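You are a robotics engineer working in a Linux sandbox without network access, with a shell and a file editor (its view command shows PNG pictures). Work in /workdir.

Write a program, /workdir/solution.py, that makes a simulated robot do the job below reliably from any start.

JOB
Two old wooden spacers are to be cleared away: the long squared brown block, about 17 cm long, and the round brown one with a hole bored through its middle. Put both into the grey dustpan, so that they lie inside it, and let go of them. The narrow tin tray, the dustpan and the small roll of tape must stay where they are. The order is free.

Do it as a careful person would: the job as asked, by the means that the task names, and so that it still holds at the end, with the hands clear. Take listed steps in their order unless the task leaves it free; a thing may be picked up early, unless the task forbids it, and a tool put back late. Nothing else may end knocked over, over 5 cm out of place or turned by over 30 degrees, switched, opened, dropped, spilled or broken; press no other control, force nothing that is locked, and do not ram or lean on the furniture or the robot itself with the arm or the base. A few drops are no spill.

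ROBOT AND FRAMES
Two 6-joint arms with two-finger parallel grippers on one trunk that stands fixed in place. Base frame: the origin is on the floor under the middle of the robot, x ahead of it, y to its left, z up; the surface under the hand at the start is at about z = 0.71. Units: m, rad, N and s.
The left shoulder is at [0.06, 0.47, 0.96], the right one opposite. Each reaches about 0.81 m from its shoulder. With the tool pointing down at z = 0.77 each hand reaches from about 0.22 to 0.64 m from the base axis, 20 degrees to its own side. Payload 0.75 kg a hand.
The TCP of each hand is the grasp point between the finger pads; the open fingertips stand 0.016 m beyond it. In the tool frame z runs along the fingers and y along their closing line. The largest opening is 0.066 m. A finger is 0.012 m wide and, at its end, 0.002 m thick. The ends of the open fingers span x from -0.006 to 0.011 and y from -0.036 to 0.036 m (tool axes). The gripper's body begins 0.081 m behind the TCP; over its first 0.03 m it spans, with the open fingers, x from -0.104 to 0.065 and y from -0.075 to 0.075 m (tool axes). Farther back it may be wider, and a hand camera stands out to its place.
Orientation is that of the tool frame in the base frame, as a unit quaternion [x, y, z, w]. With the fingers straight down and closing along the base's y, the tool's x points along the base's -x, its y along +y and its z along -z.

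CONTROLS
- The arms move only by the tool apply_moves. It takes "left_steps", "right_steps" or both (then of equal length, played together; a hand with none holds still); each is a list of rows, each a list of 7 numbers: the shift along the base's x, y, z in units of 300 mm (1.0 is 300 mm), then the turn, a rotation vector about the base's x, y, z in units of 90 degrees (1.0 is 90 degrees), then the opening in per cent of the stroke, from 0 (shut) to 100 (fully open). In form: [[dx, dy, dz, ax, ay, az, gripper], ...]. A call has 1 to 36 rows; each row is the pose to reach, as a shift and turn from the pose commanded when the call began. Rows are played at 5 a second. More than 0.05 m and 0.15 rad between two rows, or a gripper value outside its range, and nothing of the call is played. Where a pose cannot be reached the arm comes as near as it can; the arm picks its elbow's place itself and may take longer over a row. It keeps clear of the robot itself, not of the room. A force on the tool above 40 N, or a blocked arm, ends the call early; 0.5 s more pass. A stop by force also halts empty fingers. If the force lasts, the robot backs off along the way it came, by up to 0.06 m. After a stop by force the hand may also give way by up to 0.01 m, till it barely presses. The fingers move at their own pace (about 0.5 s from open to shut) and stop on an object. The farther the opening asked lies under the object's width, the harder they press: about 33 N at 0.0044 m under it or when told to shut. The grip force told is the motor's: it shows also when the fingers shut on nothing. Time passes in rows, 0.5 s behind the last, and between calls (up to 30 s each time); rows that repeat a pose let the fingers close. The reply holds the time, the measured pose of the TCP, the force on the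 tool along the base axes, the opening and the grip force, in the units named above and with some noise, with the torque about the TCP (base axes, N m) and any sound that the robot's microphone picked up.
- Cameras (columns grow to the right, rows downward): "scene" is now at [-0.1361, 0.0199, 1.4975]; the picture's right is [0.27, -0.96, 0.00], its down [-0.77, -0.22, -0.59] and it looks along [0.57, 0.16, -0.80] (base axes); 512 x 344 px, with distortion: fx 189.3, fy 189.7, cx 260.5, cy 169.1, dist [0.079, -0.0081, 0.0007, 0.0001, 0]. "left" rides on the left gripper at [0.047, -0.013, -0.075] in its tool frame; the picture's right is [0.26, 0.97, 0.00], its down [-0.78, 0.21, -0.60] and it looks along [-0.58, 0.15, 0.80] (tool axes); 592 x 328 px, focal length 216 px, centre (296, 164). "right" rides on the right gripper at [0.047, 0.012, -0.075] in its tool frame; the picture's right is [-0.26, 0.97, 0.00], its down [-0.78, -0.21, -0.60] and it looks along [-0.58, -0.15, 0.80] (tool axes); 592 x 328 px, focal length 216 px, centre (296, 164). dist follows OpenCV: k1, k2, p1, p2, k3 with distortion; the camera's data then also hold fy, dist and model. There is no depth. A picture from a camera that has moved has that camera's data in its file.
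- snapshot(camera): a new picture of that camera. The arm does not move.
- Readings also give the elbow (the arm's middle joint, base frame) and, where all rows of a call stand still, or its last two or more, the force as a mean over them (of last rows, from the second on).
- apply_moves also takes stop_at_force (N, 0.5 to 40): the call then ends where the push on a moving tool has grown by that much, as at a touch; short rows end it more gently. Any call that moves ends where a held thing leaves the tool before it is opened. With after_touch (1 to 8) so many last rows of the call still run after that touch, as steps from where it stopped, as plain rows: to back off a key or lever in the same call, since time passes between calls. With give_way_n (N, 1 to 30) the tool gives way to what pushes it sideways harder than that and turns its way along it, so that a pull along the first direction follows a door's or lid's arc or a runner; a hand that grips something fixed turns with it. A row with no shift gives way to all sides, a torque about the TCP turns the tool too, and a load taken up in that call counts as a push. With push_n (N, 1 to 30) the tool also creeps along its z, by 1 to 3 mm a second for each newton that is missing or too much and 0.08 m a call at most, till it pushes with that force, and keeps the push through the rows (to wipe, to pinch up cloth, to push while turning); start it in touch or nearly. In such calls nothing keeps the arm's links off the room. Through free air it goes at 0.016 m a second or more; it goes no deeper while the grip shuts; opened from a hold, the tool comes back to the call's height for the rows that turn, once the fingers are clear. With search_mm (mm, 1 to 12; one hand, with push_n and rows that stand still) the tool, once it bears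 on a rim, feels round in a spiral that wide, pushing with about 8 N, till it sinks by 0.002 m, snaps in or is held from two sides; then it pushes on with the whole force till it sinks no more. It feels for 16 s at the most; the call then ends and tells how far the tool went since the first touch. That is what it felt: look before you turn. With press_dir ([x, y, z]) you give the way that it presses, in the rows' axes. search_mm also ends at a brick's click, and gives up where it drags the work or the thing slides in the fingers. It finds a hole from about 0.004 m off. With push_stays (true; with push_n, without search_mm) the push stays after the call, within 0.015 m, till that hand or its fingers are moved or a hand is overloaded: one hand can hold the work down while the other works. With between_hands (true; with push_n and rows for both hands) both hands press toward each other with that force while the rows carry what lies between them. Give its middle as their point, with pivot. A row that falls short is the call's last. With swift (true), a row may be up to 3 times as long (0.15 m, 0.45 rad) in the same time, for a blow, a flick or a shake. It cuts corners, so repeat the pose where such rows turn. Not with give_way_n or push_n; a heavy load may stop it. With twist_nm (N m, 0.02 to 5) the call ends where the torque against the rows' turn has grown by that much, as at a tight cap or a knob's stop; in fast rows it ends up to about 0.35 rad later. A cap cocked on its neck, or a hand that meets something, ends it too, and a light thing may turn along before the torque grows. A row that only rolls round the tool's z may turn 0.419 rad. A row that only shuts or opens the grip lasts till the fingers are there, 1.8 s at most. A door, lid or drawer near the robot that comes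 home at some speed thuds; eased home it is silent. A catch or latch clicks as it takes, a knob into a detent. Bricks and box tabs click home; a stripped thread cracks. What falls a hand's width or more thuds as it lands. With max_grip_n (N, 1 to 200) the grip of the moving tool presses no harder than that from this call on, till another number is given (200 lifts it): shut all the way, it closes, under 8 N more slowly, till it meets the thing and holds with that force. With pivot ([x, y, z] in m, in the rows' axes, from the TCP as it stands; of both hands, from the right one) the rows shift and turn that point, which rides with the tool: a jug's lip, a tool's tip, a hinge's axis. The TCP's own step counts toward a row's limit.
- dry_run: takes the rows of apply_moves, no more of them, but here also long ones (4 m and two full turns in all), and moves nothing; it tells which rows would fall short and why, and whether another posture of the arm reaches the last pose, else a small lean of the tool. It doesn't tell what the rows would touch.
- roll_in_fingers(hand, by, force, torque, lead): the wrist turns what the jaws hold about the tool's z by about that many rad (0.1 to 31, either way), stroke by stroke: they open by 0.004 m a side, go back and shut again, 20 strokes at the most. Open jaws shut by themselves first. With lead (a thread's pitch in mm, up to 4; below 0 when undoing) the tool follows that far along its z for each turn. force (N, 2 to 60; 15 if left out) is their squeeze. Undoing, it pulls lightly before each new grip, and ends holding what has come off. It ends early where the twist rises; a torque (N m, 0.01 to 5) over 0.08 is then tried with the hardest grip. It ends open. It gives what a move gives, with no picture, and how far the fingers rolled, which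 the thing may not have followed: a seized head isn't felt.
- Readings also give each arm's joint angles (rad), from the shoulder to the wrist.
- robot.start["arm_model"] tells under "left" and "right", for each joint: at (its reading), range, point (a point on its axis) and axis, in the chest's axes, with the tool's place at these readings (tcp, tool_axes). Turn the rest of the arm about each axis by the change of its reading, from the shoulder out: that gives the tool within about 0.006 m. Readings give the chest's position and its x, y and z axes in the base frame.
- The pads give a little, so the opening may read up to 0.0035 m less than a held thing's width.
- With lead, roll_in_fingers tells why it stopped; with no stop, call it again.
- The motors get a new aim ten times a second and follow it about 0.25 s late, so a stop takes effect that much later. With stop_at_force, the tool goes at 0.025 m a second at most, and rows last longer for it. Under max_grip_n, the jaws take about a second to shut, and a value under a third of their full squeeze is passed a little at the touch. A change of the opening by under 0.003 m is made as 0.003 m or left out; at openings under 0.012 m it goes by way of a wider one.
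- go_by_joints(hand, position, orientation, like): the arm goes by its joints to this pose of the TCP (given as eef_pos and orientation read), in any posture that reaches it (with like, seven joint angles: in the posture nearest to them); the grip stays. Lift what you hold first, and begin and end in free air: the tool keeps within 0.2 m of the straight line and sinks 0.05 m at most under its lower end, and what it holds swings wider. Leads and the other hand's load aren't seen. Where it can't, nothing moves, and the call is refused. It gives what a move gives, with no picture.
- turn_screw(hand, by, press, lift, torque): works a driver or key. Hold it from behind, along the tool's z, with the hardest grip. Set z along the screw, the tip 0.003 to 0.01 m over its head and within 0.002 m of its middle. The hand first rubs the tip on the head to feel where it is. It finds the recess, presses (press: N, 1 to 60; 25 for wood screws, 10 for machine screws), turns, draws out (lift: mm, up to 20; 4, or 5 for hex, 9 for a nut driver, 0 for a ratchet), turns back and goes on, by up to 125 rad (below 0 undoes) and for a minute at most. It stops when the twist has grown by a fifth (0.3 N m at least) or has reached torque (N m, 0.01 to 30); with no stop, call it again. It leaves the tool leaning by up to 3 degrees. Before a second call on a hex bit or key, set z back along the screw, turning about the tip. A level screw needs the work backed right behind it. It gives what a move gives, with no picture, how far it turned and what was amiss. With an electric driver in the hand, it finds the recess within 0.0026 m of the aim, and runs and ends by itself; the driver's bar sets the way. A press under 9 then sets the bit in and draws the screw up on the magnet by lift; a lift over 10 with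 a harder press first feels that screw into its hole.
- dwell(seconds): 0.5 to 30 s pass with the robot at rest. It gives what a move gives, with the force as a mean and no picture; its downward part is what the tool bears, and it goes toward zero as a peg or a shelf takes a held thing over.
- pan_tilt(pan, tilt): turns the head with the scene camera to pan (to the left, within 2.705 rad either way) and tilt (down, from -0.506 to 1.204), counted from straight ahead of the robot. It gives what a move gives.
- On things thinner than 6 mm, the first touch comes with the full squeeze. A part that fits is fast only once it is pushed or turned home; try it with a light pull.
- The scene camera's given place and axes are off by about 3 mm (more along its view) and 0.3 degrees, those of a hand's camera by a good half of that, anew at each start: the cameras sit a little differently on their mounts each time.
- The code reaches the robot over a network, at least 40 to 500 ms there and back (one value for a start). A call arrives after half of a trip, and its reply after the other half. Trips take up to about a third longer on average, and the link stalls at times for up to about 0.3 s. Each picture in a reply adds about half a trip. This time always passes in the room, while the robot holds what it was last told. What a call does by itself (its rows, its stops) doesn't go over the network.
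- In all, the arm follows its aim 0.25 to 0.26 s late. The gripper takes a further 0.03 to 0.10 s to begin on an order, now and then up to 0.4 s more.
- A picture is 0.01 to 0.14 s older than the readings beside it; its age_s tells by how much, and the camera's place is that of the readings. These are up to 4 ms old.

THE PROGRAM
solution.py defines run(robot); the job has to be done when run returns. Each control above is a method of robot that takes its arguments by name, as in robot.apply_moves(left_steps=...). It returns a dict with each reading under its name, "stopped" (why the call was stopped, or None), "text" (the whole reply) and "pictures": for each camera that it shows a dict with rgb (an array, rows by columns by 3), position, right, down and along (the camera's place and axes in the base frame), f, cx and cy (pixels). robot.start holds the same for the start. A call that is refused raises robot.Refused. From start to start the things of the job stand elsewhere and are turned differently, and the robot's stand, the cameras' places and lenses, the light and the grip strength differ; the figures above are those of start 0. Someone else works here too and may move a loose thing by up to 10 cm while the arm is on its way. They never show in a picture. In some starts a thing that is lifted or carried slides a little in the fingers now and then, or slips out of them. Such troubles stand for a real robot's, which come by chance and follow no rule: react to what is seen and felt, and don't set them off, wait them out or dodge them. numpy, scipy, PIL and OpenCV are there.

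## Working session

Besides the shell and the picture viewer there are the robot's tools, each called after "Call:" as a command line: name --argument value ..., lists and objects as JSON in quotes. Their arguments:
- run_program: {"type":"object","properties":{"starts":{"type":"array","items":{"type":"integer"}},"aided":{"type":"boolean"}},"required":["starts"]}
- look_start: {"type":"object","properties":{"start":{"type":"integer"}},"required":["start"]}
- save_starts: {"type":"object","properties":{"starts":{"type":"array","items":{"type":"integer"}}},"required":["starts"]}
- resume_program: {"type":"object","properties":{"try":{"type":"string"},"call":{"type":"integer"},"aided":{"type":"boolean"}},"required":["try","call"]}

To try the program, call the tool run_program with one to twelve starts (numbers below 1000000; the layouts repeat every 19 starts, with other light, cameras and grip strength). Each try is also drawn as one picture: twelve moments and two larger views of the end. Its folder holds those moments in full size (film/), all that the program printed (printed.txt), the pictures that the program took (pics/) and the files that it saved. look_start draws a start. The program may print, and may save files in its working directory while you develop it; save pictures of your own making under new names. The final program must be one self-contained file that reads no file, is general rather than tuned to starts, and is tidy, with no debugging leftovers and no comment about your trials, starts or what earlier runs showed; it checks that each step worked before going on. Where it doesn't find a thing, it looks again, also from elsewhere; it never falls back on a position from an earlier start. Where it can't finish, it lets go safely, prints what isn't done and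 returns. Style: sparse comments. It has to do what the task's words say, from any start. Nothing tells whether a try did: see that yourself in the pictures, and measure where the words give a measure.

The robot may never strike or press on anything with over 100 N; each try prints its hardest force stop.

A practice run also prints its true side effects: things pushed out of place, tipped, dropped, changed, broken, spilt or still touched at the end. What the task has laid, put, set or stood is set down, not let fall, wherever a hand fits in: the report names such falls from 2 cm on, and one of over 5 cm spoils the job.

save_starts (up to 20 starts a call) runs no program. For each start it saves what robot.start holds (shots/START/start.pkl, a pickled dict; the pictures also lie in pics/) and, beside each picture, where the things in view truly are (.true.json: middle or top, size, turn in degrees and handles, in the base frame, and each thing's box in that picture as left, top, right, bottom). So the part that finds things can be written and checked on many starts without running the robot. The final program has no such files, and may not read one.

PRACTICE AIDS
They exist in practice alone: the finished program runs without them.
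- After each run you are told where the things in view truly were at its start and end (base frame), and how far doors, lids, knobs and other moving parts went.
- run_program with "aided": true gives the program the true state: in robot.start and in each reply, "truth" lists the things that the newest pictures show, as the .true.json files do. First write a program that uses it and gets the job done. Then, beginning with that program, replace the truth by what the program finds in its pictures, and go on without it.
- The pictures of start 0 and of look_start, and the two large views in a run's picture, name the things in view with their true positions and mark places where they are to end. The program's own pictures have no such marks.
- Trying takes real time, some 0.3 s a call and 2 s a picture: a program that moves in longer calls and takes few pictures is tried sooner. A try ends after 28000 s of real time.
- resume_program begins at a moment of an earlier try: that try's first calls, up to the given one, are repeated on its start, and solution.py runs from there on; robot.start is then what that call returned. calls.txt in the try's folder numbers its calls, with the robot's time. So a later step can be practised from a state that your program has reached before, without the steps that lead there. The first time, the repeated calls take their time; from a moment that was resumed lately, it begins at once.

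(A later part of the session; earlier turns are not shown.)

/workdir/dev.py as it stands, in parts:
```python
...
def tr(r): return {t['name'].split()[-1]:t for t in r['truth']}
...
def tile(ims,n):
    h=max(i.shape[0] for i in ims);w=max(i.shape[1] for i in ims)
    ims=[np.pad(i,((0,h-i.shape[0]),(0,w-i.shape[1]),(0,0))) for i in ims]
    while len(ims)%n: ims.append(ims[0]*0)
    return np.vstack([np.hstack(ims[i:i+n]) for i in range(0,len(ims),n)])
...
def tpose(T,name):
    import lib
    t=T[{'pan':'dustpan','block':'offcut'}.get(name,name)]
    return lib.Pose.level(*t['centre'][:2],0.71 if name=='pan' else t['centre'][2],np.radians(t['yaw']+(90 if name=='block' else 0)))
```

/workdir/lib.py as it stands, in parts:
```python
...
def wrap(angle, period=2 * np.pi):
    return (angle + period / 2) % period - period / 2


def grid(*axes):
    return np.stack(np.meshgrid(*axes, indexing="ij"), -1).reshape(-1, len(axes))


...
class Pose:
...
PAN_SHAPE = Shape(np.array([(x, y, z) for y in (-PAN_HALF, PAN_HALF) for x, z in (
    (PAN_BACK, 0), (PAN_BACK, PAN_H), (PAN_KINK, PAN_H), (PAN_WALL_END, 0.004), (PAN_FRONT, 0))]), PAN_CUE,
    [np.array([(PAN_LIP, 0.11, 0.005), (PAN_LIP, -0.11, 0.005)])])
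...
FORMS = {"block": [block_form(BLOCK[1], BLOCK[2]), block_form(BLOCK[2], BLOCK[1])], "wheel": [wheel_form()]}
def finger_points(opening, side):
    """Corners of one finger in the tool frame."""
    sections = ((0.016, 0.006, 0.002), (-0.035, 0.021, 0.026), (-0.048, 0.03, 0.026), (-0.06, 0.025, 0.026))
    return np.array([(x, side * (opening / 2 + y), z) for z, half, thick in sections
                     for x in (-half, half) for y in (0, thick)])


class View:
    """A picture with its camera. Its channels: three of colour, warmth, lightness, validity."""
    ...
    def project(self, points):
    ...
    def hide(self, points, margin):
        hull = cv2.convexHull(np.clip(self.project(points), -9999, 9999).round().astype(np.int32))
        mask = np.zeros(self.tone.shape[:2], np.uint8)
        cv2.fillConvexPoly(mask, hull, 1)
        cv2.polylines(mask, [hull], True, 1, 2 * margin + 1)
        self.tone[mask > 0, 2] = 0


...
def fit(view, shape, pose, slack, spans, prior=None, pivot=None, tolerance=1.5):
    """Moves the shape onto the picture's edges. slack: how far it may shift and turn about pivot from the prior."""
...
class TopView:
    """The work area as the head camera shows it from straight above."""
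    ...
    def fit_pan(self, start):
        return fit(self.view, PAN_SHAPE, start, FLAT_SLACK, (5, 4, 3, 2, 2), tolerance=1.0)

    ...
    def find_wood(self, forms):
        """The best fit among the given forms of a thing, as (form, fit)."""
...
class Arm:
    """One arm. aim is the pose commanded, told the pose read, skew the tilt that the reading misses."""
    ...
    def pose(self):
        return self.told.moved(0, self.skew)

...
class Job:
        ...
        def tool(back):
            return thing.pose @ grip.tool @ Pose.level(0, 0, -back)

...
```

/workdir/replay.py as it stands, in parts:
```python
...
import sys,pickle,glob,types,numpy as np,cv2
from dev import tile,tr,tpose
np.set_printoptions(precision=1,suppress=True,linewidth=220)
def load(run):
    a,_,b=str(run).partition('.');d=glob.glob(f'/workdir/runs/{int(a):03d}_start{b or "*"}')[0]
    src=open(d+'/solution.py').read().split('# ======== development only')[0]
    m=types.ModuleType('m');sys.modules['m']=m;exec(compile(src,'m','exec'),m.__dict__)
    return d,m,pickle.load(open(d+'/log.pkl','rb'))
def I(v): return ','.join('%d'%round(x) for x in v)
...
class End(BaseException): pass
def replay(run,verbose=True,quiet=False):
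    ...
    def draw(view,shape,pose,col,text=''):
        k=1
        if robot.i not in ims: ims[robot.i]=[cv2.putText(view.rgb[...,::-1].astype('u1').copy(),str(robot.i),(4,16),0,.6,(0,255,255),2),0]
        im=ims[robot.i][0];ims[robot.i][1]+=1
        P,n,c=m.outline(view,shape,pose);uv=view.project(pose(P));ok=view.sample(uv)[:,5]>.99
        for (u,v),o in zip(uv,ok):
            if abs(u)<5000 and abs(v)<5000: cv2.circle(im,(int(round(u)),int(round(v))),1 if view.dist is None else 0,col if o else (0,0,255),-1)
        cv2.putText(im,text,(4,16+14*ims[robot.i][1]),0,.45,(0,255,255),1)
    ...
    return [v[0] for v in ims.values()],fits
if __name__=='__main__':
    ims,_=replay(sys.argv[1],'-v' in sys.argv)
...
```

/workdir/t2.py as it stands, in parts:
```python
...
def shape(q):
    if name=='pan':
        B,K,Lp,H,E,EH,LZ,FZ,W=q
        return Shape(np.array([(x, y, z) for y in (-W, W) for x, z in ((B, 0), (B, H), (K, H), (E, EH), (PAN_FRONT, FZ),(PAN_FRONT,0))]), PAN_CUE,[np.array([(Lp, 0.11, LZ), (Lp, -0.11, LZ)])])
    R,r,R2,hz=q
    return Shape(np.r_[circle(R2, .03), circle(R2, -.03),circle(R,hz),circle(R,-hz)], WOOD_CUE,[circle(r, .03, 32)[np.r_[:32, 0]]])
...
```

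```bash
cd /workdir; python3 replay.py 10.8 -v | cut -c1-190 | tail -42; cp pics/a.png pics/c.png; echo; python3 replay.py 10.2 | cut -c1-190
```

```text
#44 l grasp/nudge at 443,320,793 cmd 2,-4,-19 got -2,-2,-21 lag -5,1,4 F -12,4,5 op 65.9 r 0.406 | -1,32,-53 y179 t0 
   #45 sight wheel q 0.19 seen 0.62 28,-7,-1 rot -1,-1,0 rel -8,-14,-56
the wheel is not where it was seen
#46 l let_go/set_jaws at 443,319,793 cmd 0,0,0 got 1,0,0 lag -4,1,5 F -9,4,4 op 65.9 r 0.406 | -1,33,-53 y179 t0 
#47 l rise/nudge at 440,329,828 cmd 1,10,49 got -4,10,35 lag -8,0,-9 F -4,0,-9 op 65.9 r 0.410 | 3,23,-88 y179 t0 
#48 l rise/nudge at 444,330,841 cmd 4,0,14 got 4,1,13 lag -8,1,-10 F -2,-1,-8 op 65.9 r 0.411 | -2,22,-101 y179 t0 
#49 l rise/nudge at 445,330,889 cmd 0,0,50 got 2,0,48 lag -7,1,-12 F -3,1,-10 op 65.9 r 0.423 | -3,22,-149 y179 t0 
#51 l park/travel at 252,519,1005 cmd -202,191,98 got -193,189,116 lag 2,-1,5 F 10,2,-1 op 65.9 r 0.317 | 190,-167,-265 y179 t0 
   #53 scene block 420,57,737 62 q0.83 w0.035
   #53 scene wheel 440,351,742 2 q1.00 w0.043
   #53 scene pan 466,-20 71 q0.86 s0.61
   PLAN wheel l c=2.0 tilt 12 off [0.003 0.04 ] lean 4 reach 0.417>0.565 bend 0.7>1.0 roll 1.4>-0.7 at [ 0.059 -0.03 ]
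#54 l grasp/travel at 469,383,887 cmd 224,-137,-116 got 217,-136,-118 lag -5,0,3 F -16,1,0 op 65.9 r 0.426 | -27,-31,-147 y179 t0 
#55 l grasp/travel at 475,376,857 cmd 2,-7,-34 got 6,-7,-30 lag -1,1,7 F 4,1,6 op 65.9 r 0.421 | -33,-24,-117 y179 t0 
   #56 sight wheel q 0.98 seen 0.65 -1,2,-4 rot 1,1,0 rel -36,-23,-119
#57 l grasp/nudge at 478,370,815 cmd 4,-7,-41 got 3,-6,-42 lag -1,2,6 F 0,1,6 op 65.9 r 0.421 | -36,-18,-75 y179 t0 
#58 l grasp/nudge at 479,364,794 cmd 1,-5,-20 got 1,-6,-20 lag -2,1,6 F -1,1,6 op 65.9 r 0.422 | -37,-12,-54 y179 t0 
   #59 sight wheel q 1.00 seen 0.53 1,1,0 rot 0,0,0 rel -37,-13,-56
#60 l advance/nudge at 478,362,780 cmd 2,-1,-12 got -1,-2,-14 lag -4,0,4 F -15,3,5 op 65.9 r 0.423 | -36,-10,-40 y179 t0 
#61 l advance/nudge at 481,361,770 cmd 3,-2,-10 got 3,-1,-10 lag -4,1,4 F -8,2,5 op 65.9 r 0.424 | -39,-9,-30 y179 t0 
#62 l advance/nudge at 482,358,757 cmd 0,-3,-12 got 0,-3,-13 lag -4,2,3 F -12,3,5 op 65.9 r 0.424 | -39,-6,-17 y179 t0 
#63 l grasp/set_jaws at 481,357,757 cmd 0,0,0 got 0,-1,0 lag -4,1,3 F -10,2,6 op 42.1 r 0.424 | -36,-4,-17 y178 t0 
#64 l rise/nudge at 474,359,826 cmd 0,0,90 got -7,2,69 lag -11,3,-18 F -2,1,-14 op 41.7 r 0.429 | -37,-5,-16 y178 t2 
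#65 l rise/nudge at 485,356,847 cmd 7,-2,21 got 11,-3,22 lag -8,2,-18 F -2,1,-13 op 41.7 r 0.437 | -37,-6,-16 y178 t2 
   #66 sight wheel q 0.88 seen 0.23 2,1,0 rot -2,0,0 rel -37,-5,-18
#67 l place/travel at 519,68,846 cmd 30,-292,-11 got 34,-288,-2 lag -4,5,-8 F -24,23,-5 op 41.7 r 0.577 | -11,-41,-15 y-115 t5 
   #68 sight wheel q 0.83 seen 0.22 0,-1,0 rot -1,0,0 rel -9,-38,-17
   #69 scene pan 107,-610 0 q0.51 s1.00
the dustpan is not where it was seen
#70 l put_back/travel at 507,94,806 cmd -41,295,-7 got -11,26,-39 lag 0,0,0 F -18,16,-4 op 41.7 r 0.559 | -14,-40,-16 y-120 t3 stopped in row 5 (left hand): the force on the tool passed its 
#71 l let_go/set_jaws at 508,93,807 cmd 0,0,0 got 0,0,1 lag 0,0,1 F 4,-3,1 op 65.5 r 0.560 | -15,-41,-61 y-120 t2 
#72 l rise/nudge at 502,95,841 cmd -7,2,49 got -6,2,33 lag 2,0,-15 F -1,2,-9 op 65.5 r 0.563 | -9,-43,-95 y-120 t2 
#73 l rise/nudge at 503,92,862 cmd -1,0,16 got 2,-3,21 lag 5,-3,-10 F 22,-20,-2 op 65.5 r 0.563 | -10,-40,-116 y-120 t2 
#74 l rise/nudge at 502,92,907 cmd 0,0,50 got -1,0,45 lag 4,-3,-15 F -2,3,-9 op 65.5 r 0.573 | -9,-40,-161 y-120 t2 
the left arm stopped: stopped in row 5 (left hand): the force on the tool passed its limit at 40 N (the readings are from after the stop); the commanded pose is now the measured one
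#76 l park/travel at 257,513,1017 cmd -249,425,79 got -245,420,110 lag 7,-7,17 F 8,0,2 op 65.5 r 0.325 | 155,-451,-276 y160 t2 
   #78 scene block 415,63,737 70 q0.88 w0.035
   #78 scene wheel 495,53,742 0 q0.74 w0.043
   #78 scene pan 107,-610 0 q0.53 s1.00
   PLAN NONE
nothing more is within reach
Not done: not seen in the dustpan: block, wheel.

   #5 scene block 453,-357,737 -1 q0.95 w0.035
   #5 scene wheel 306,243,742 0 q0.98 w0.043
   #5 scene pan 523,-54 150 q0.97 s1.00
   PLAN block r c=3.1 tilt 0 off [0. 0.] lean 0 reach 0.409>0.535 bend 0.7>1.1 roll 0.3>1.3 at [0.058 0.074]
   #8 sight block q 1.00 seen 0.73 -4,-1,-1 rot 0,1,-1 rel -3,1,-109
   #8 sight block q 0.57 seen 0.76 6,4,1 rot 0,-1,-1 rel 8,6,-115
   #11 sight block q 0.97 seen 0.74 -1,-3,4 rot 0,1,-1 rel -2,-4,-48
the right arm stopped: stopped in row 9 (right hand): the held thing left the tool; the commanded pose is now the measured one
   #24 scene block 444,-380,737 0 q1.00 w0.035
   #24 scene wheel 306,243,742 0 q0.98 w0.043
   #24 scene pan 523,-54 150 q0.98 s1.00
   PLAN block r c=3.1 tilt 0 off [0. 0.] lean 0 reach 0.395>0.535 bend 0.7>1.1 roll 0.2>1.3 at [0.058 0.074]
   #27 sight block q 1.00 seen 0.68 -9,2,4 rot 0,0,-2 rel -12,3,-107
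   #27 sight block q 0.61 seen 0.70 17,7,2 rot 1,-1,-2 rel 15,7,-116
   #30 sight block q 1.00 seen 0.77 3,-4,-2 rot 0,-1,0 rel 2,-4,-54
   #39 sight block q 1.00 seen 0.39 2,2,1 rot 0,-2,0 rel 3,2,-11
   #42 sight block q 1.00 seen 0.38 -1,0,0 rot 0,0,0 rel -5,-1,-12
   #43 scene pan 522,-55 150 q0.92 s0.68
   #62 scene block 460,-84,737 147 q0.81 w0.035
   #62 scene wheel 306,243,742 0 q0.99 w0.043
   #62 scene pan 521,-61 150 q0.70 s0.85
   PLAN wheel l c=2.5 tilt 12 off [ 0.003 -0.04 ] lean 4 reach 0.372>0.557 bend 0.7>1.0 roll -1.8>1.0 at [ 0.066 -0.042]
   #65 sight wheel q 1.00 seen 0.74 2,-17,-4 rot -2,-3,0 rel -9,23,-123
   #68 sight wheel q 0.96 seen 0.64 -3,-3,0 rot 0,0,0 rel -25,31,-57
   #76 sight wheel q 0.98 seen 0.42 1,1,-2 rot 4,-6,0 rel -26,30,-22
   #79 sight wheel q 0.61 seen 0.40 2,2,-3 rot 1,-3,0 rel 39,-16,-23
   #80 scene pan 514,-65 146 q0.67 s0.60
   #102 scene block 461,-84,737 146 q0.74 w0.035
   #102 scene wheel 493,15,742 0 q0.94 w0.043
   #102 scene pan 516,-65 148 q0.65 s0.56
   PLAN block r c=8.2 tilt -20 off [0.021 0.   ] lean 0 reach 0.583>0.518 bend 1.4>1.0 roll 1.1>-1.4 at [0.058 0.068]
   #106 sight block q 0.70 seen 0.59 -19,-4,-3 rot -2,2,-2 rel -65,28,-96
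   #106 sight block q 0.87 seen 0.54 -23,-11,10 rot 0,1,-2 rel -69,21,-91
the block lies on its other side
   #114 scene block 478,-89,729 148 q0.75 w0.050
   #114 scene wheel 493,15,742 0 q0.94 w0.043
   #114 scene pan 501,-71 141 q0.49 s0.54
   PLAN block r c=19.2 tilt 0 off [0.02 0.  ] lean 0 reach 0.571>0.520 bend 1.2>1.0 roll 1.3>-1.5 at [0.058 0.069]
   #118 sight block q 0.91 seen 0.52 -25,-24,8 rot -1,1,-4 rel -46,-11,-93
   #121 sight block q 0.59 seen 0.47 -30,8,-3 rot -1,1,-3 rel -45,21,-48
the fingers did not get round the block
   #133 scene block 417,-77,730 144 q0.90 w0.050
   #133 scene wheel 493,15,742 0 q0.93 w0.043
   #133 scene pan 492,-85 137 q0.58 s0.49
   PLAN wheel l c=9.5 tilt 18 off [0.004 0.04 ] lean 0 reach 0.559>0.549 bend 0.9>0.9 roll -0.6>-1.0 at [ 0.08  -0.042]
   #137 sight wheel q 0.99 seen 0.56 -1,-15,4 rot -1,-1,0 rel 14,-67,-103
   #140 sight wheel q 0.94 seen 0.51 -3,-1,0 rot -1,-1,0 rel -7,-41,-56
   #147 sight wheel q 0.50 seen 0.18 2,-1,3 rot -2,-3,0 rel -14,-37,-16
   #149 sight wheel q 0.61 seen 0.19 1,-1,4 rot -1,-5,0 rel -5,-40,-17
   #150 scene pan 487,-79 137 q0.50 s0.43
   #169 scene block 412,-74,737 139 q0.69 w0.035
   #169 scene wheel 474,13,742 0 q0.99 w0.043
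   #169 scene pan 495,-79 139 q0.49 s0.57
Both lie in the dustpan.
```

View /workdir/runs/010_start2/film.png

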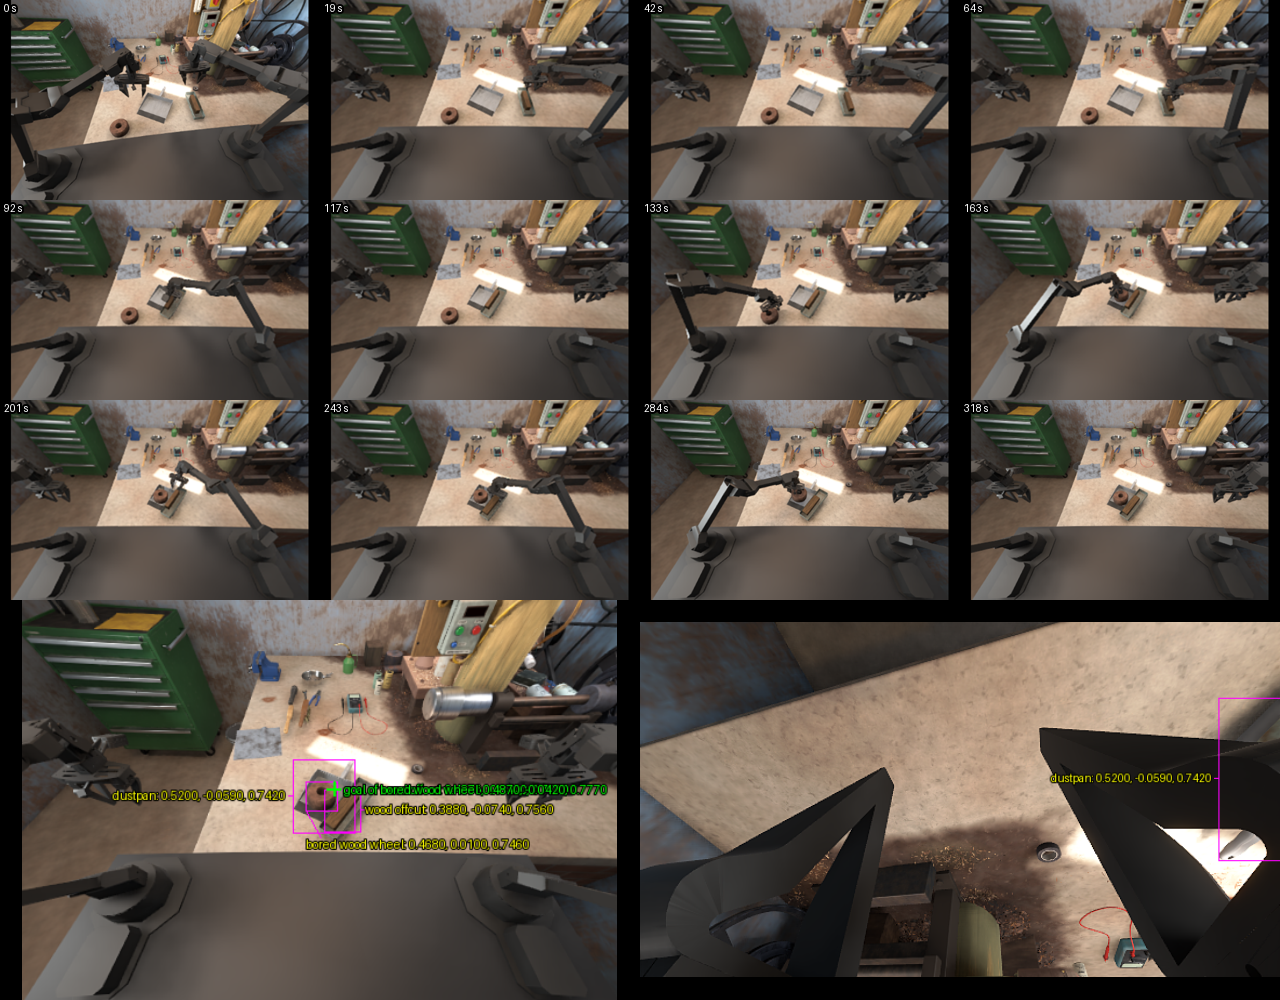

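```bash
cd /workdir; python3 replay.py 10.2 -v | cut -c1-170 | sed -n '36,54p'; cp pics/a.png pics/d.png; python3 replay.py 10.7 -v | cut -c1-170 | sed -n '5,24p'; python3 - <<'EOF'
from replay import *
import lib
out=[]
for run,idx in(('10.8',(53,69,78)),('9',(62,64,66))):
    d,m,(start,log)=load(run)
    for i in idx:
        v=lib.View(log[i-1][2]['pictures']['scene']);P=tpose(tr(log[i-1][2]),'pan')
        c=v.project(P([0.04,0,0])).astype(int)
        im=log[i-1][2]['pictures']['scene']['rgb'][c[1]-50:c[1]+50,c[0]-60:c[0]+60,::-1]
        out.append(cv2.resize(im,None,fx=4,fy=4,interpolation=cv2.INTER_CUBIC))
cv2.imwrite('pics/a.png',tile(out,3))
EOF
```

```text
   #30 sight block q 1.00 seen 0.77 3,-4,-2 rot 0,-1,0 rel 2,-4,-54
#31 r settle/nudge at 436,-379,791 cmd 2,-4,0 got 0,-2,-1 lag 0,1,5 F 1,1,5 op 51.9 r 0.390 | 4,-3,-52 y-89 t0 
#32 r settle/nudge at 439,-382,790 cmd 1,-3,0 got 3,-3,-1 lag 1,1,4 F 4,1,5 op 51.9 r 0.389 | 1,0,-51 y-89 t0 
#33 r advance/nudge at 439,-382,779 cmd -1,0,-13 got 0,0,-10 lag 2,0,7 F 2,1,6 op 51.9 r 0.387 | 1,1,-40 y-89 t0 
#34 r advance/nudge at 436,-383,761 cmd -1,1,-15 got -3,-1,-18 lag 0,-1,4 F -6,-2,5 op 51.9 r 0.387 | 4,1,-22 y-89 t0 
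#35 r advance/nudge at 436,-383,750 cmd 2,1,-10 got 0,0,-11 lag -2,-2,3 F -10,-3,7 op 51.9 r 0.387 | 4,1,-11 y-89 t0 
#36 r grasp/set_jaws at 437,-383,750 cmd 0,0,0 got 1,0,0 lag -1,-2,3 F -5,-2,8 op 37.8 r 0.387 | 3,4,-11 y-90 t0 
#37 r rise/nudge at 430,-383,822 cmd 0,0,90 got -7,0,71 lag -8,-2,-16 F 0,0,-15 op 37.6 r 0.394 | 4,1,-11 y-89 t2 
#38 r rise/nudge at 438,-383,840 cmd 7,0,19 got 8,1,19 lag -7,-2,-15 F 0,1,-15 op 37.6 r 0.397 | 4,2,-11 y-90 t2 
   #39 sight block q 1.00 seen 0.39 2,2,1 rot 0,-2,0 rel 3,2,-11
#41 r place/travel at 431,-88,836 cmd -15,297,-16 got -7,294,-4 lag 1,-4,-3 F -16,-18,-3 op 37.6 r 0.542 | -2,3,-12 y56 t4 
   #42 sight block q 1.00 seen 0.38 -1,0,0 rot 0,0,0 rel -5,-1,-12
   #43 scene pan 522,-55 150 q0.92 s0.68
#44 r place/nudge at 432,-83,819 cmd 0,4,-20 got 1,6,-17 lag 2,-3,0 F 2,1,2 op 37.6 r 0.538 | -2,3,-12 y57 t5 
#45 r advance/nudge at 429,-83,807 cmd -1,-1,-12 got -2,-1,-12 lag 1,-2,0 F 2,2,2 op 37.6 r 0.535 | -1,3,-12 y57 t5 
#46 r advance/nudge at 429,-84,796 cmd 1,-1,-11 got -1,-1,-11 lag 0,-2,0 F 1,1,2 op 37.6 r 0.534 | -2,3,-11 y56 t5 
#47 r advance/nudge at 430,-83,786 cmd 1,0,-12 got 1,1,-10 lag 0,-1,2 F 1,3,4 op 37.8 r 0.534 | -2,4,-13 y56 t13 
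#48 r advance/nudge at 435,-84,783 cmd 11,-7,-9 got 5,-1,-3 lag -6,5,8 F -8,-1,10 op 37.8 r 0.535 | -2,4,-12 y56 t13 
#49 r advance/nudge at 440,-85,776 cmd 6,-6,-15 got 5,-1,-7 lag -7,10,16 F -14,-4,18 op 38.9 r 0.536 | -4,5,-7 y55 t13 
   #4 scene pan 512,-9 3 q0.84 s1.00
   PLAN block r c=6.6 tilt -30 off [-0.008  0.   ] lean 4 reach 0.498>0.556 bend 1.4>0.6 roll 0.2>-2.2 at [ 0.058 -0.074]
#5 r grasp/travel at 503,-370,859 cmd 259,152,-144 got 254,151,-146 lag -5,-2,3 F -23,-4,0 op 52.0 r 0.556 | -53,4,-120 y-90 t0 
#6 r grasp/travel at 487,-369,821 cmd -17,0,-30 got -17,1,-37 lag -4,-2,-4 F 15,2,-2 op 52.0 r 0.539 | -37,3,-82 y-90 t0 
   #7 sight block q 1.00 seen 0.72 -3,8,-4 rot 0,0,-1 rel -35,10,-89
   #7 sight block q 0.91 seen 0.60 -1,15,5 rot 1,1,-1 rel -33,17,-86
#8 r grasp/nudge at 469,-361,788 cmd -15,9,-26 got -18,8,-33 lag -8,-3,-12 F 16,2,-7 op 52.0 r 0.521 | -19,-5,-49 y-90 t0 
#9 r grasp/nudge at 461,-360,776 cmd -8,1,-11 got -8,1,-12 lag -8,-3,-13 F 20,5,-8 op 52.0 r 0.512 | -11,-6,-37 y-90 t0 
   #10 sight block q 1.00 seen 0.79 0,-2,0 rot 0,-1,0 rel -10,-1,-43
#11 r advance/nudge at 453,-361,768 cmd -7,-2,-10 got -8,-1,-9 lag -9,-2,-11 F 18,4,-8 op 52.0 r 0.500 | -3,-5,-28 y-90 t0 
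#12 r advance/nudge at 450,-361,761 cmd -5,-1,-13 got -2,-1,-6 lag -7,-2,-4 F 7,2,-4 op 52.0 r 0.496 | -1,-5,-22 y-90 t0 
#13 r advance/nudge at 449,-361,754 cmd -9,0,-17 got -2,0,-8 lag 0,-2,5 F 3,0,4 op 52.0 r 0.491 | 1,-5,-14 y-90 t0 
the fingers did not get round the block
#14 r let_go/set_jaws at 448,-361,753 cmd 0,0,0 got 0,0,0 lag 0,-2,5 F 4,0,4 op 52.0 r 0.491 | 2,-5,-14 y-90 t0 
#15 r rise/nudge at 463,-361,784 cmd 24,-1,44 got 15,0,31 lag -10,-1,-8 F -6,0,-4 op 52.0 r 0.510 | -13,-5,-45 y-90 t0 
#16 r rise/nudge at 471,-364,791 cmd 9,-1,13 got 8,-2,7 lag -11,-2,-14 F -2,1,-8 op 52.0 r 0.515 | -21,-2,-52 y-90 t0 
#17 r rise/nudge at 474,-363,840 cmd 0,0,50 got 3,0,48 lag -8,-2,-15 F 2,0,-8 op 52.0 r 0.521 | -24,-3,-101 y-90 t0 
#18 r park/travel at 252,-519,1004 cmd -232,-159,145 got -222,-155,164 lag 2,1,4 F 12,-1,3 op 52.0 r 0.315 | 198,153,-265 y-90 t0 
   #20 scene block 455,-366,737 -1 q0.87 w0.035
   #20 scene wheel 338,311,742 0 q1.00 w0.043
```

View /workdir/pics/a.png

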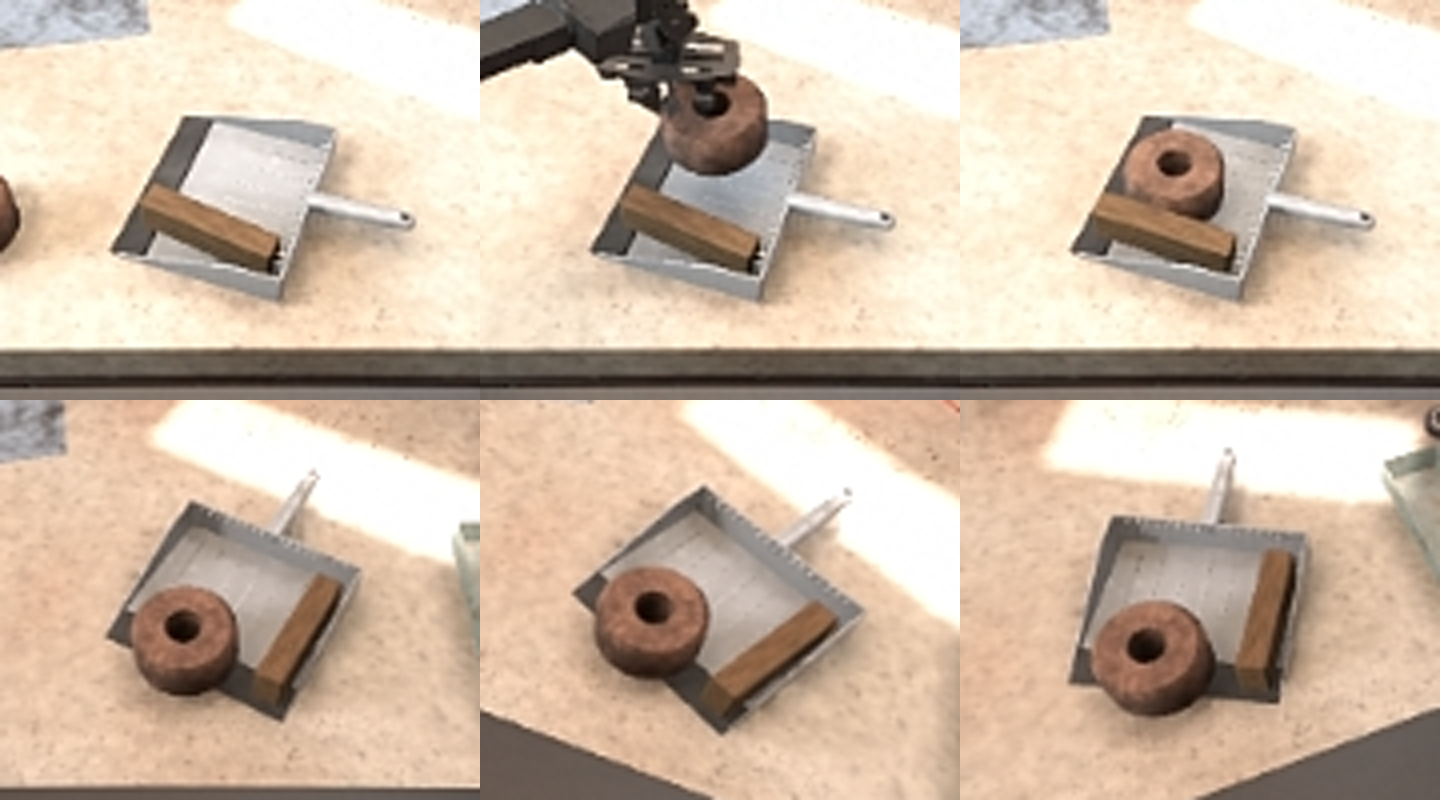

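View /workdir/pics/d.png

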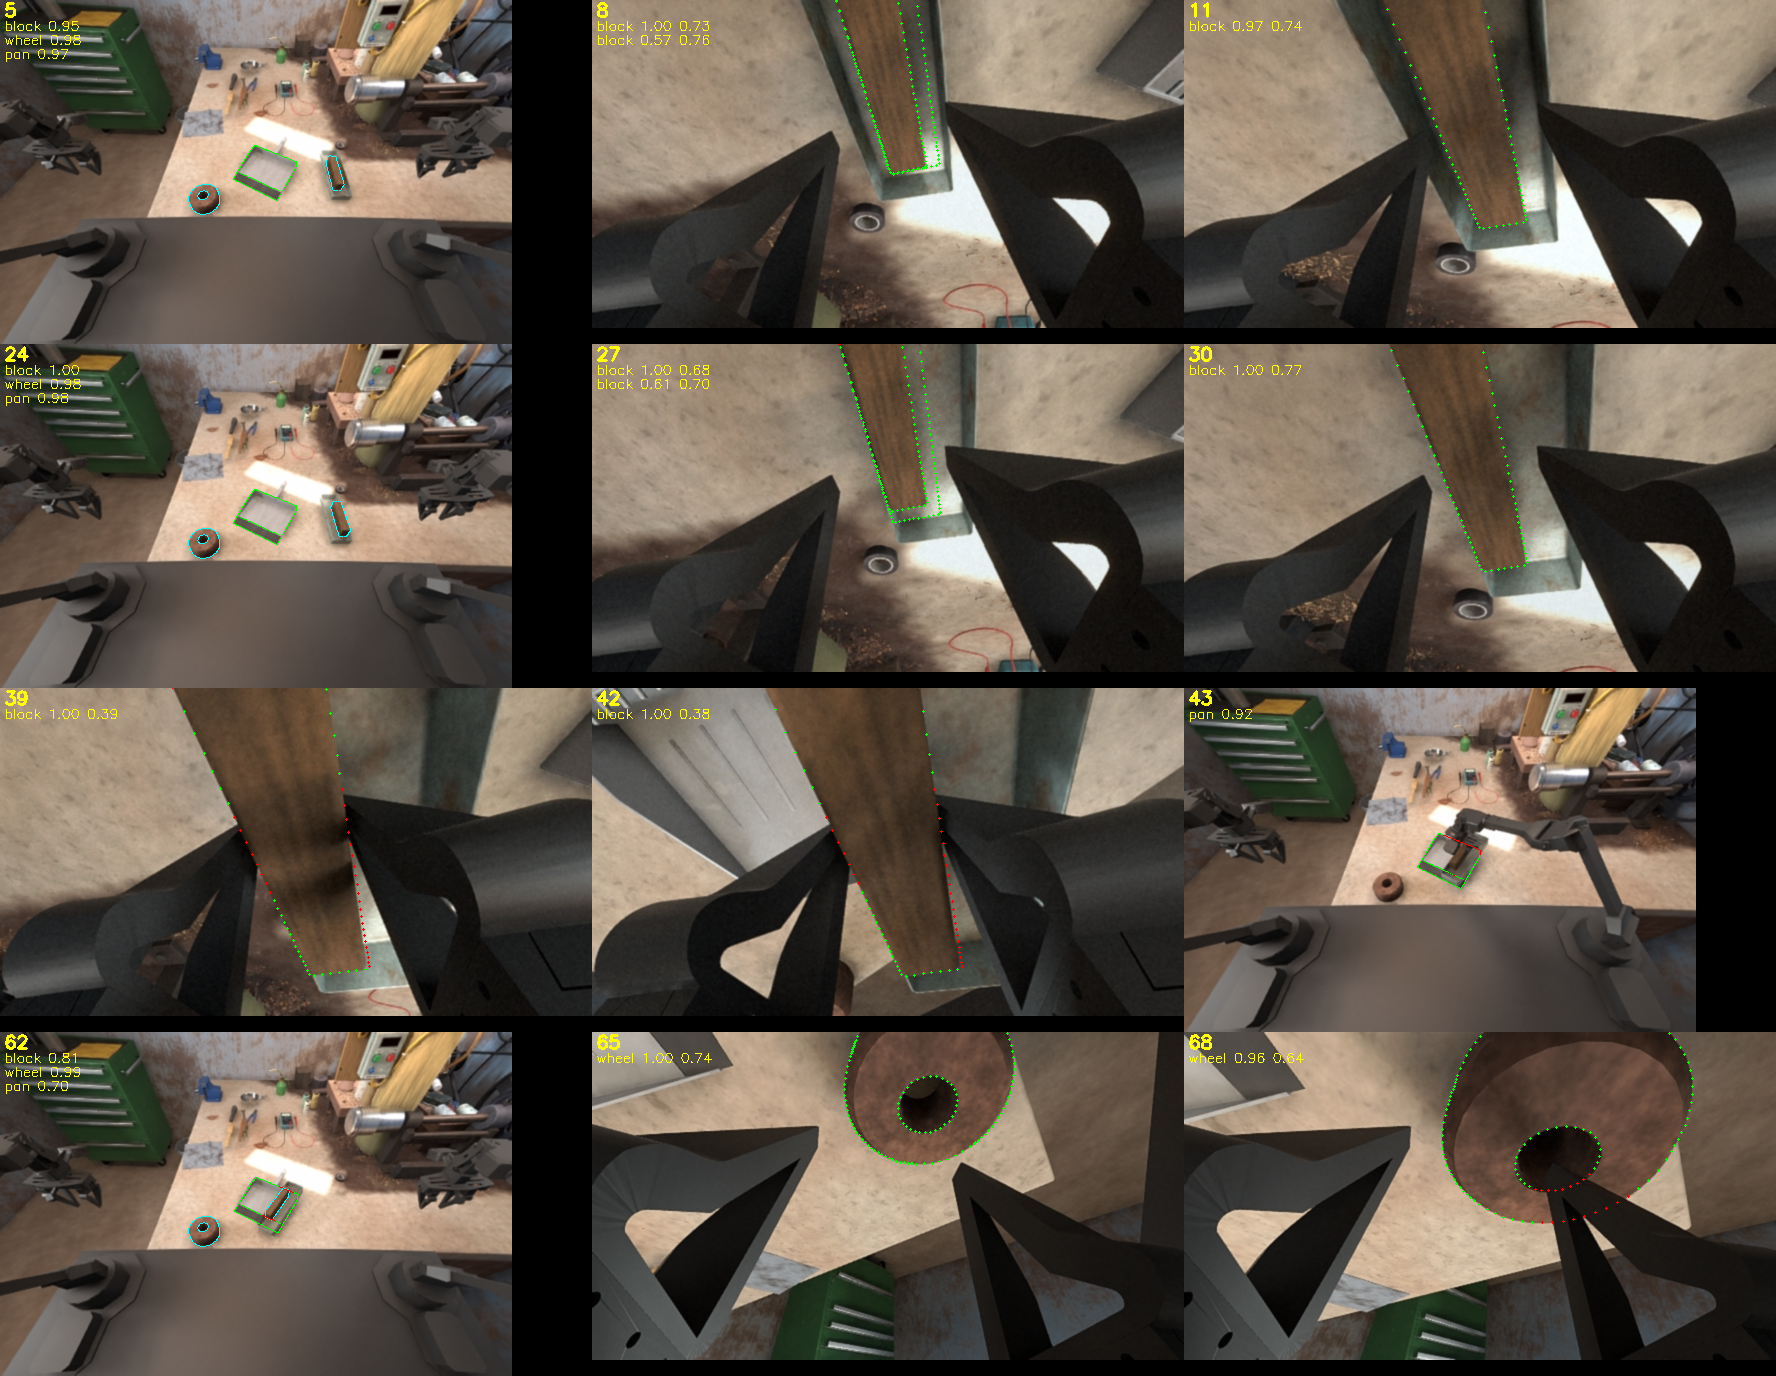

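```bash
cd /workdir; cat > t5.py <<'EOF'
from replay import *
import replay as RP, lib, io, contextlib
rows=[]
def collect(run):
    cases=[]
    orig=RP.load
    def load2(r):
        d,m,L=orig(r);cp=m.Job.check_pan
        def cp2(job,arm,load_):
            i=job.robot.i;r=L[1][i][2]
            cases.append(dict(run=run,i=i+1,pic=r['pictures']['scene'],T=tr(r),name=load_.form.name,w=load_.form.width,load=(load_.pose.p,load_.pose.R),tool=(arm.pose.p,arm.pose.R),opening=arm.opening,elbow=arm.elbow,hand=arm.hand,pan=(job.pan.pose.p,job.pan.pose.R),others=[t.corners for n,t in job.things.items() if n!=load_.form.name]))
            return cp(job,arm,load_)
        m.Job.check_pan=cp2;return d,m,L
    RP.load=load2
    with contextlib.redirect_stdout(io.StringIO()): RP.replay(run,False,True)
    RP.load=orig
    return cases
if __name__=='__main__':
    C=[c for r in sys.argv[2:] for c in collect(r)]
    pickle.dump(C,open(sys.argv[1],'wb'));print(len(C))
EOF
(python3 t5.py h1.pkl 10.0 10.1 10.3 10.4 & python3 t5.py h2.pkl 10.5 10.6 10.7 10.8 10.9; wait)
cat > t6.py <<'EOF'
from replay import *
from lib import *
C=pickle.load(open('h1.pkl','rb'))+pickle.load(open('h2.pkl','rb'));out=[];E=[]
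for c in C:
    v=View(c['pic']);tool=Pose(*c['tool']);ld=Pose(*c['load']);pan=Pose(*c['pan']);form=FORMS[c['name']][0]
    tp=tpose(c['T'],'pan');tl=tpose(c['T'],c['name'])
    for s in(-1,1): v.hide(tool(finger_points(c['opening'],s)),1)
    v.hide(tool(np.r_[grid((-.03,.065),(-.075,.075),(-.075,-.12)),grid((-.105,.03),(-.025,.025),(-.09,-.2))]),1)
    f=fit(v,form.shape,ld,(0.01,0.01,0.003,0.03,0.03,0.04 if c['name']=='block' else 1e-4),(4,3,2,2),tolerance=1.0)
    e0=(ld.p-pan.p)-(tl.p-tp.p);e1=(f.pose.p-pan.p)-(tl.p-tp.p)
    print(c['run'],c['i'],c['name'],'panerr',I((pan.p-tp.p)[:2]*1000),'loaderr',I((ld.p-tl.p)*1000),'rel before',I(e0*1000),'after',I(e1*1000),'q%.2f s%.2f'%(f.quality,f.seen), 'yaw %.0f %.0f'%tuple(np.degrees(wrap(p.yaw-tl.yaw-pan.yaw+tp.yaw,np.pi)) for p in(ld,f.pose)) if c['name']=='block' else '')
    E.append(np.r_[e0,e1]*1000)
    im=draw(v,form.shape,f.pose,None,4);cc=(v.project(ld.p)*4).astype(int);out.append(im[cc[1]-130:cc[1]+130,cc[0]-150:cc[0]+150])
print(np.mean(E,0),np.std(E,0))
cv2.imwrite('pics/a.png',tile(out[:18],6))
EOF
python3 t6.py
python3 - <<'EOF'
from replay import *
from lib import *
d,m,(start,log)=load('10.8')
r=log[77][2];v=View(r['pictures']['scene']);top=TopView(v);print(top.warmth,top.light)
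P=tpose(tr(r),'pan');f=top.fit_pan(P);print(f.quality,f.seen)
for n in FORMS:
    f=top.find_wood(FORMS[n]);v.hide(f[1].pose(f[0].shape.corners),2)
f=top.fit_pan(P);print(f.quality,f.seen,f.pose.p)
cv2.imwrite('pics/b.png',draw(v,PAN_SHAPE,f.pose,None,3))
EOF
```

```text
10
9
10.0 59 block panerr 0,-1 loaderr 0,3,-3 rel before 0,4,-3 after 5,0,-3 q0.97 s0.36 yaw -0 -1
0.1646062 5.5135803
0.620253164556962 1.0
0.828125 0.270042194092827 [ 0.5 -0.   0.7]Traceback (most recent call last):
  File "/workdir/t6.py", line 13, in <module>
    im=draw(v,form.shape,f.pose,None,4);cc=(v.project(ld.p)*4).astype(int);out.append(im[cc[1]-130:cc[1]+130,cc[0]-150:cc[0]+150])
       ^^^^
NameError: name 'draw' is not defined
Traceback (most recent call last):
  File "<stdin>", line 9, in <module>
NameError: name 'draw' is not defined
```

View /workdir/pics/a.png

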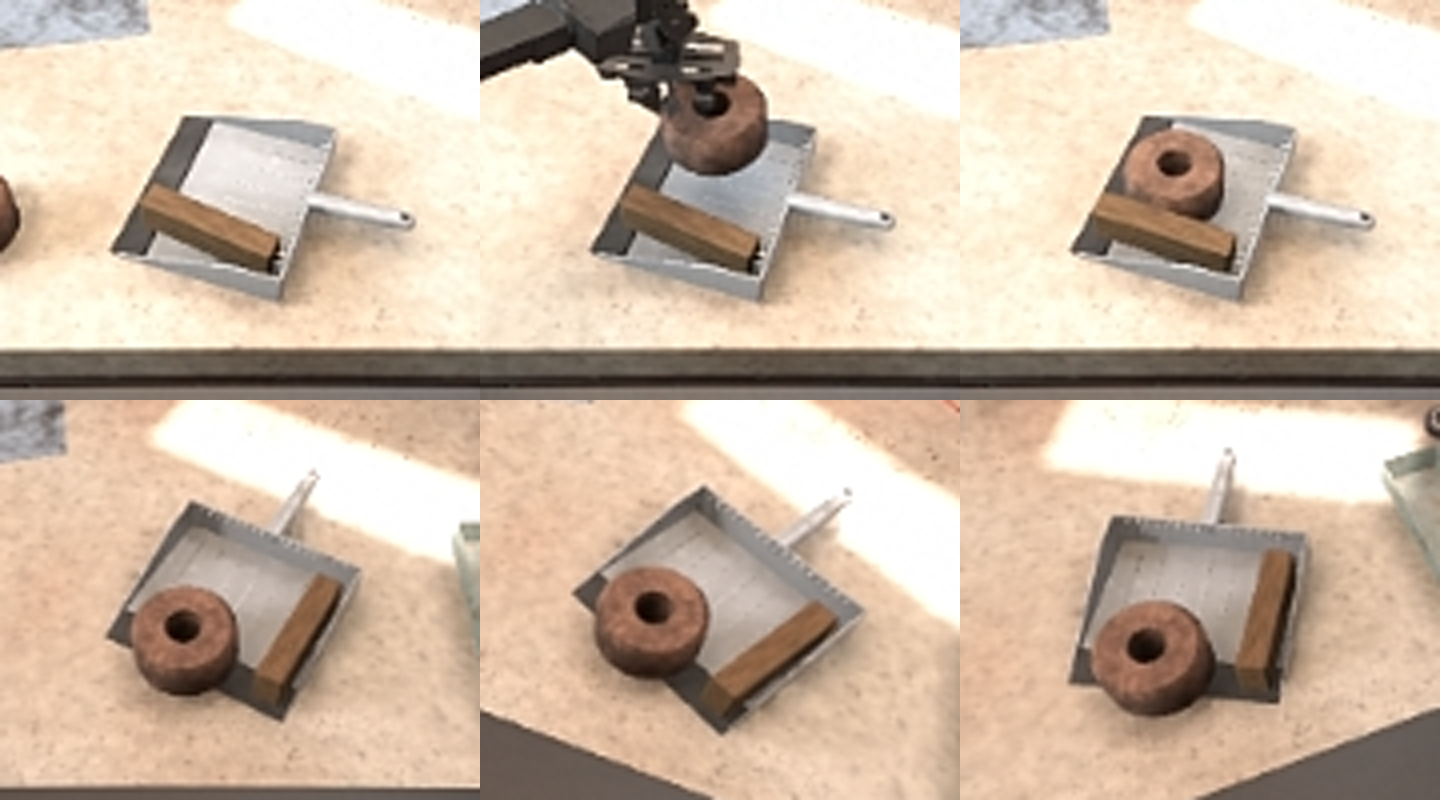

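```bash
cd /workdir; sed -i 's/^from dev import tile,tr,tpose/from dev import tile,tr,tpose,draw/' replay.py; python3 t6.py
```

```text
10.0 59 block panerr 0,-1 loaderr 0,3,-3 rel before 0,4,-3 after 5,0,-3 q0.97 s0.36 yaw -0 -1
10.0 117 block panerr 0,-1 loaderr -3,10,18 rel before -3,11,18 after -9,5,18 q1.00 s0.41 yaw -0 -1
10.0 152 wheel panerr 0,0 loaderr 0,6,1 rel before 1,6,1 after -1,1,1 q1.00 s0.37 
10.1 21 block panerr -2,-2 loaderr 4,-1,-5 rel before 7,1,-5 after 8,-2,-5 q1.00 s0.41 yaw -1 -1
10.1 123 wheel panerr -3,-2 loaderr 2,0,-2 rel before 4,3,-2 after 1,0,-2 q1.00 s0.24 
10.1 165 wheel panerr -3,-2 loaderr 2,0,-1 rel before 4,3,-1 after 1,0,-1 q1.00 s0.22 
10.3 21 block panerr 0,-7 loaderr -3,12,-2 rel before -3,20,-2 after 2,7,-1 q0.47 s0.15 yaw -1 -1
10.3 56 wheel panerr 0,-7 loaderr -4,-8,5 rel before -4,-1,5 after -3,2,5 q0.97 s0.42 
10.4 23 block panerr -1,-2 loaderr 0,-1,-3 rel before 1,2,-3 after 10,-2,-2 q1.00 s0.25 yaw 3 3
10.4 78 wheel panerr -1,-3 loaderr -6,-7,3 rel before -5,-4,3 after -1,1,3 q0.95 s0.46 
10.5 21 block panerr -4,-2 loaderr 4,2,-1 rel before 8,4,-1 after 6,0,-1 q1.00 s0.35 yaw -2 -2
10.5 53 wheel panerr -4,-1 loaderr 4,1,-5 rel before 8,2,-5 after 5,0,-5 q0.92 s0.62 
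10.6 20 block panerr -8,4 loaderr 6,7,-5 rel before 14,3,-5 after 11,1,-5 q1.00 s0.34 yaw 2 2
10.6 61 wheel panerr -8,3 loaderr 3,-1,-7 rel before 11,-5,-7 after 8,0,-7 q1.00 s0.17 
10.7 38 block panerr 6,-1 loaderr -2,0,-4 rel before -9,2,-4 after -9,2,-4 q0.00 s0.00 yaw 0 0
10.8 22 block panerr -1,2 loaderr -1,0,-8 rel before 0,-1,-8 after 3,1,-7 q1.00 s0.02 yaw 3 3
10.8 69 wheel panerr 0,2 loaderr 1,3,-2 rel before 1,2,-2 after 1,-2,-2 q1.00 s0.49 
10.9 43 block panerr -4,-7 loaderr 2,-2,0 rel before 6,5,0 after 4,1,0 q0.90 s0.20 yaw -3 -3
10.9 76 wheel panerr -4,-6 loaderr 2,5,1 rel before 5,11,1 after 1,0,1 q0.78 s0.45 
[ 2.4  3.5 -0.9  2.2  0.8 -1. ] [5.7 5.5 5.6 5.3 2.1 5.5]
```

View /workdir/pics/a.png

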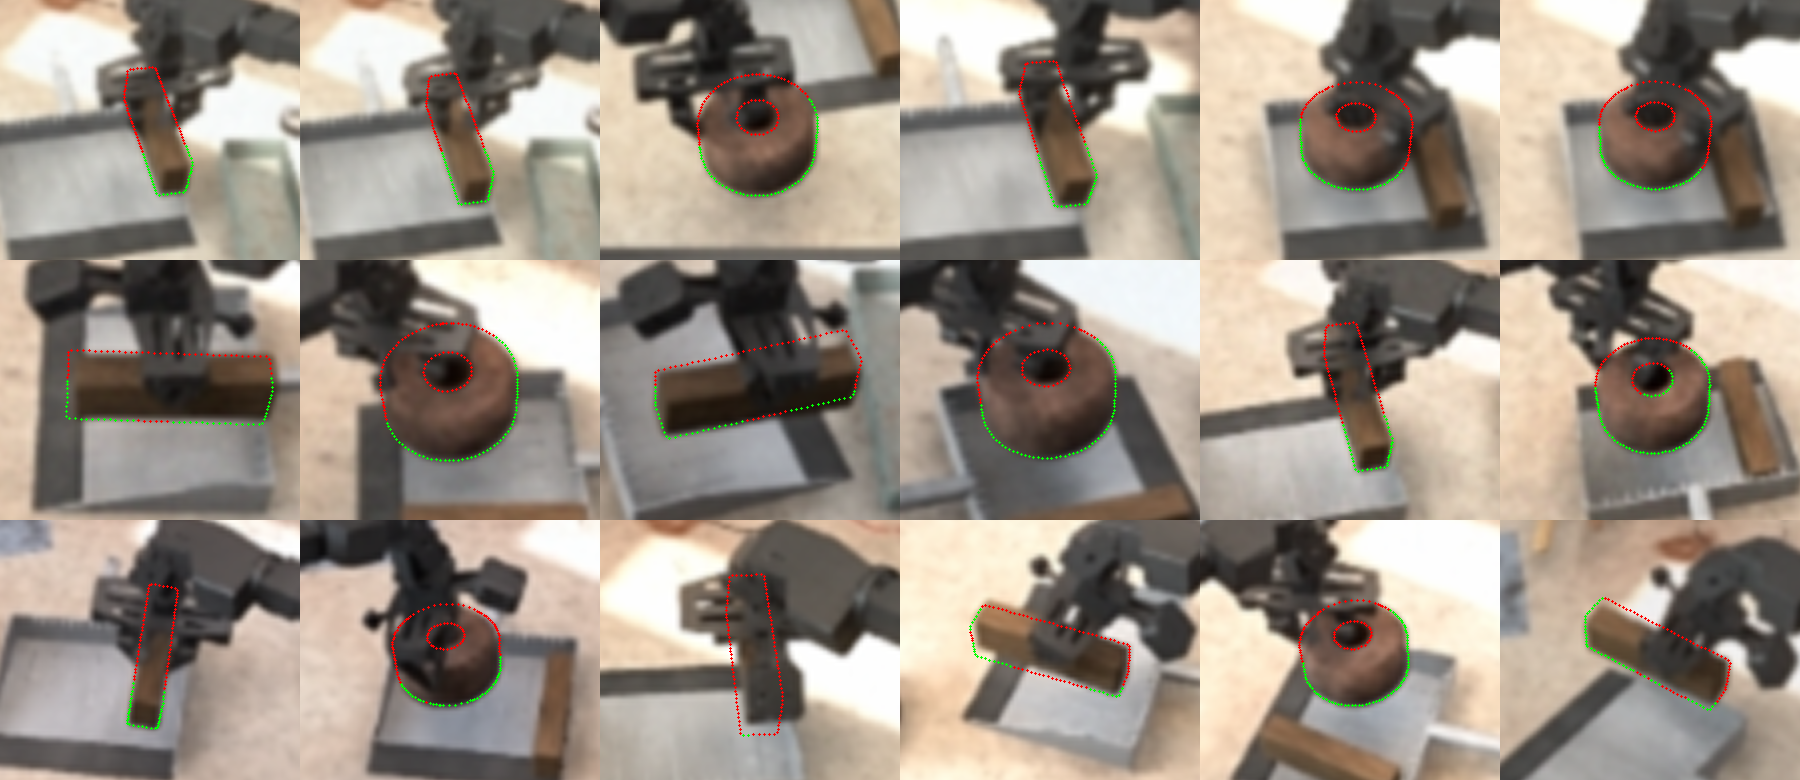

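```bash
cd /workdir; cat lib.py > solution.py; cat >> solution.py <<'EOF'
def run(robot):
    np.set_printoptions(precision=1,suppress=True,linewidth=200)
    h='right';arm=Arm(robot,h);arm.jaws=0
    def show(tag,r):
        T=[t for t in r.get('truth',[]) if 'wood' in t['name']];p=np.array(r[h+'_eef_pos'])
        t=min(T,key=lambda t:np.linalg.norm(t['centre']-p))
        print(tag,'t',r['t'],p*1000,r[h+'_force'],r['stopped'],t['centre'],t['tilt'],t['foot_top_z'],[k for k in r if 'push' in k or 'note' in k]);return r
    def mv(rows,**k): return show(str((len(rows),rows[-1][:3],k)),robot.apply_moves(right_steps=rows,**k))
    show('start',robot.start)
    Z=[0,0,0,0,0,0,0]
    r=mv([Z]*10,push_n=4,press_dir=[0,0,-1]);print(r['text'][:900])
    mv([Z]*10,push_n=4,press_dir=[0,0,-1])
    mv([Z]*30,push_n=4,press_dir=[0,0,-1])
    r=mv([Z]*10,push_n=4,press_dir=[0,0,-1]);print(r['text'][:300])
    mv([Z]*3)
    for k in range(3): mv([[0,0,0.01/.3,0,0,0,0]]*2)
    mv([Z]*15,push_n=2,press_dir=[0,0,-1])
    mv([Z]*15,push_n=8,press_dir=[0,0,-1])
    mv([Z]*3)
    mv([Z[:6]+[100]]*4)
EOF
```

```text
(no output)
```

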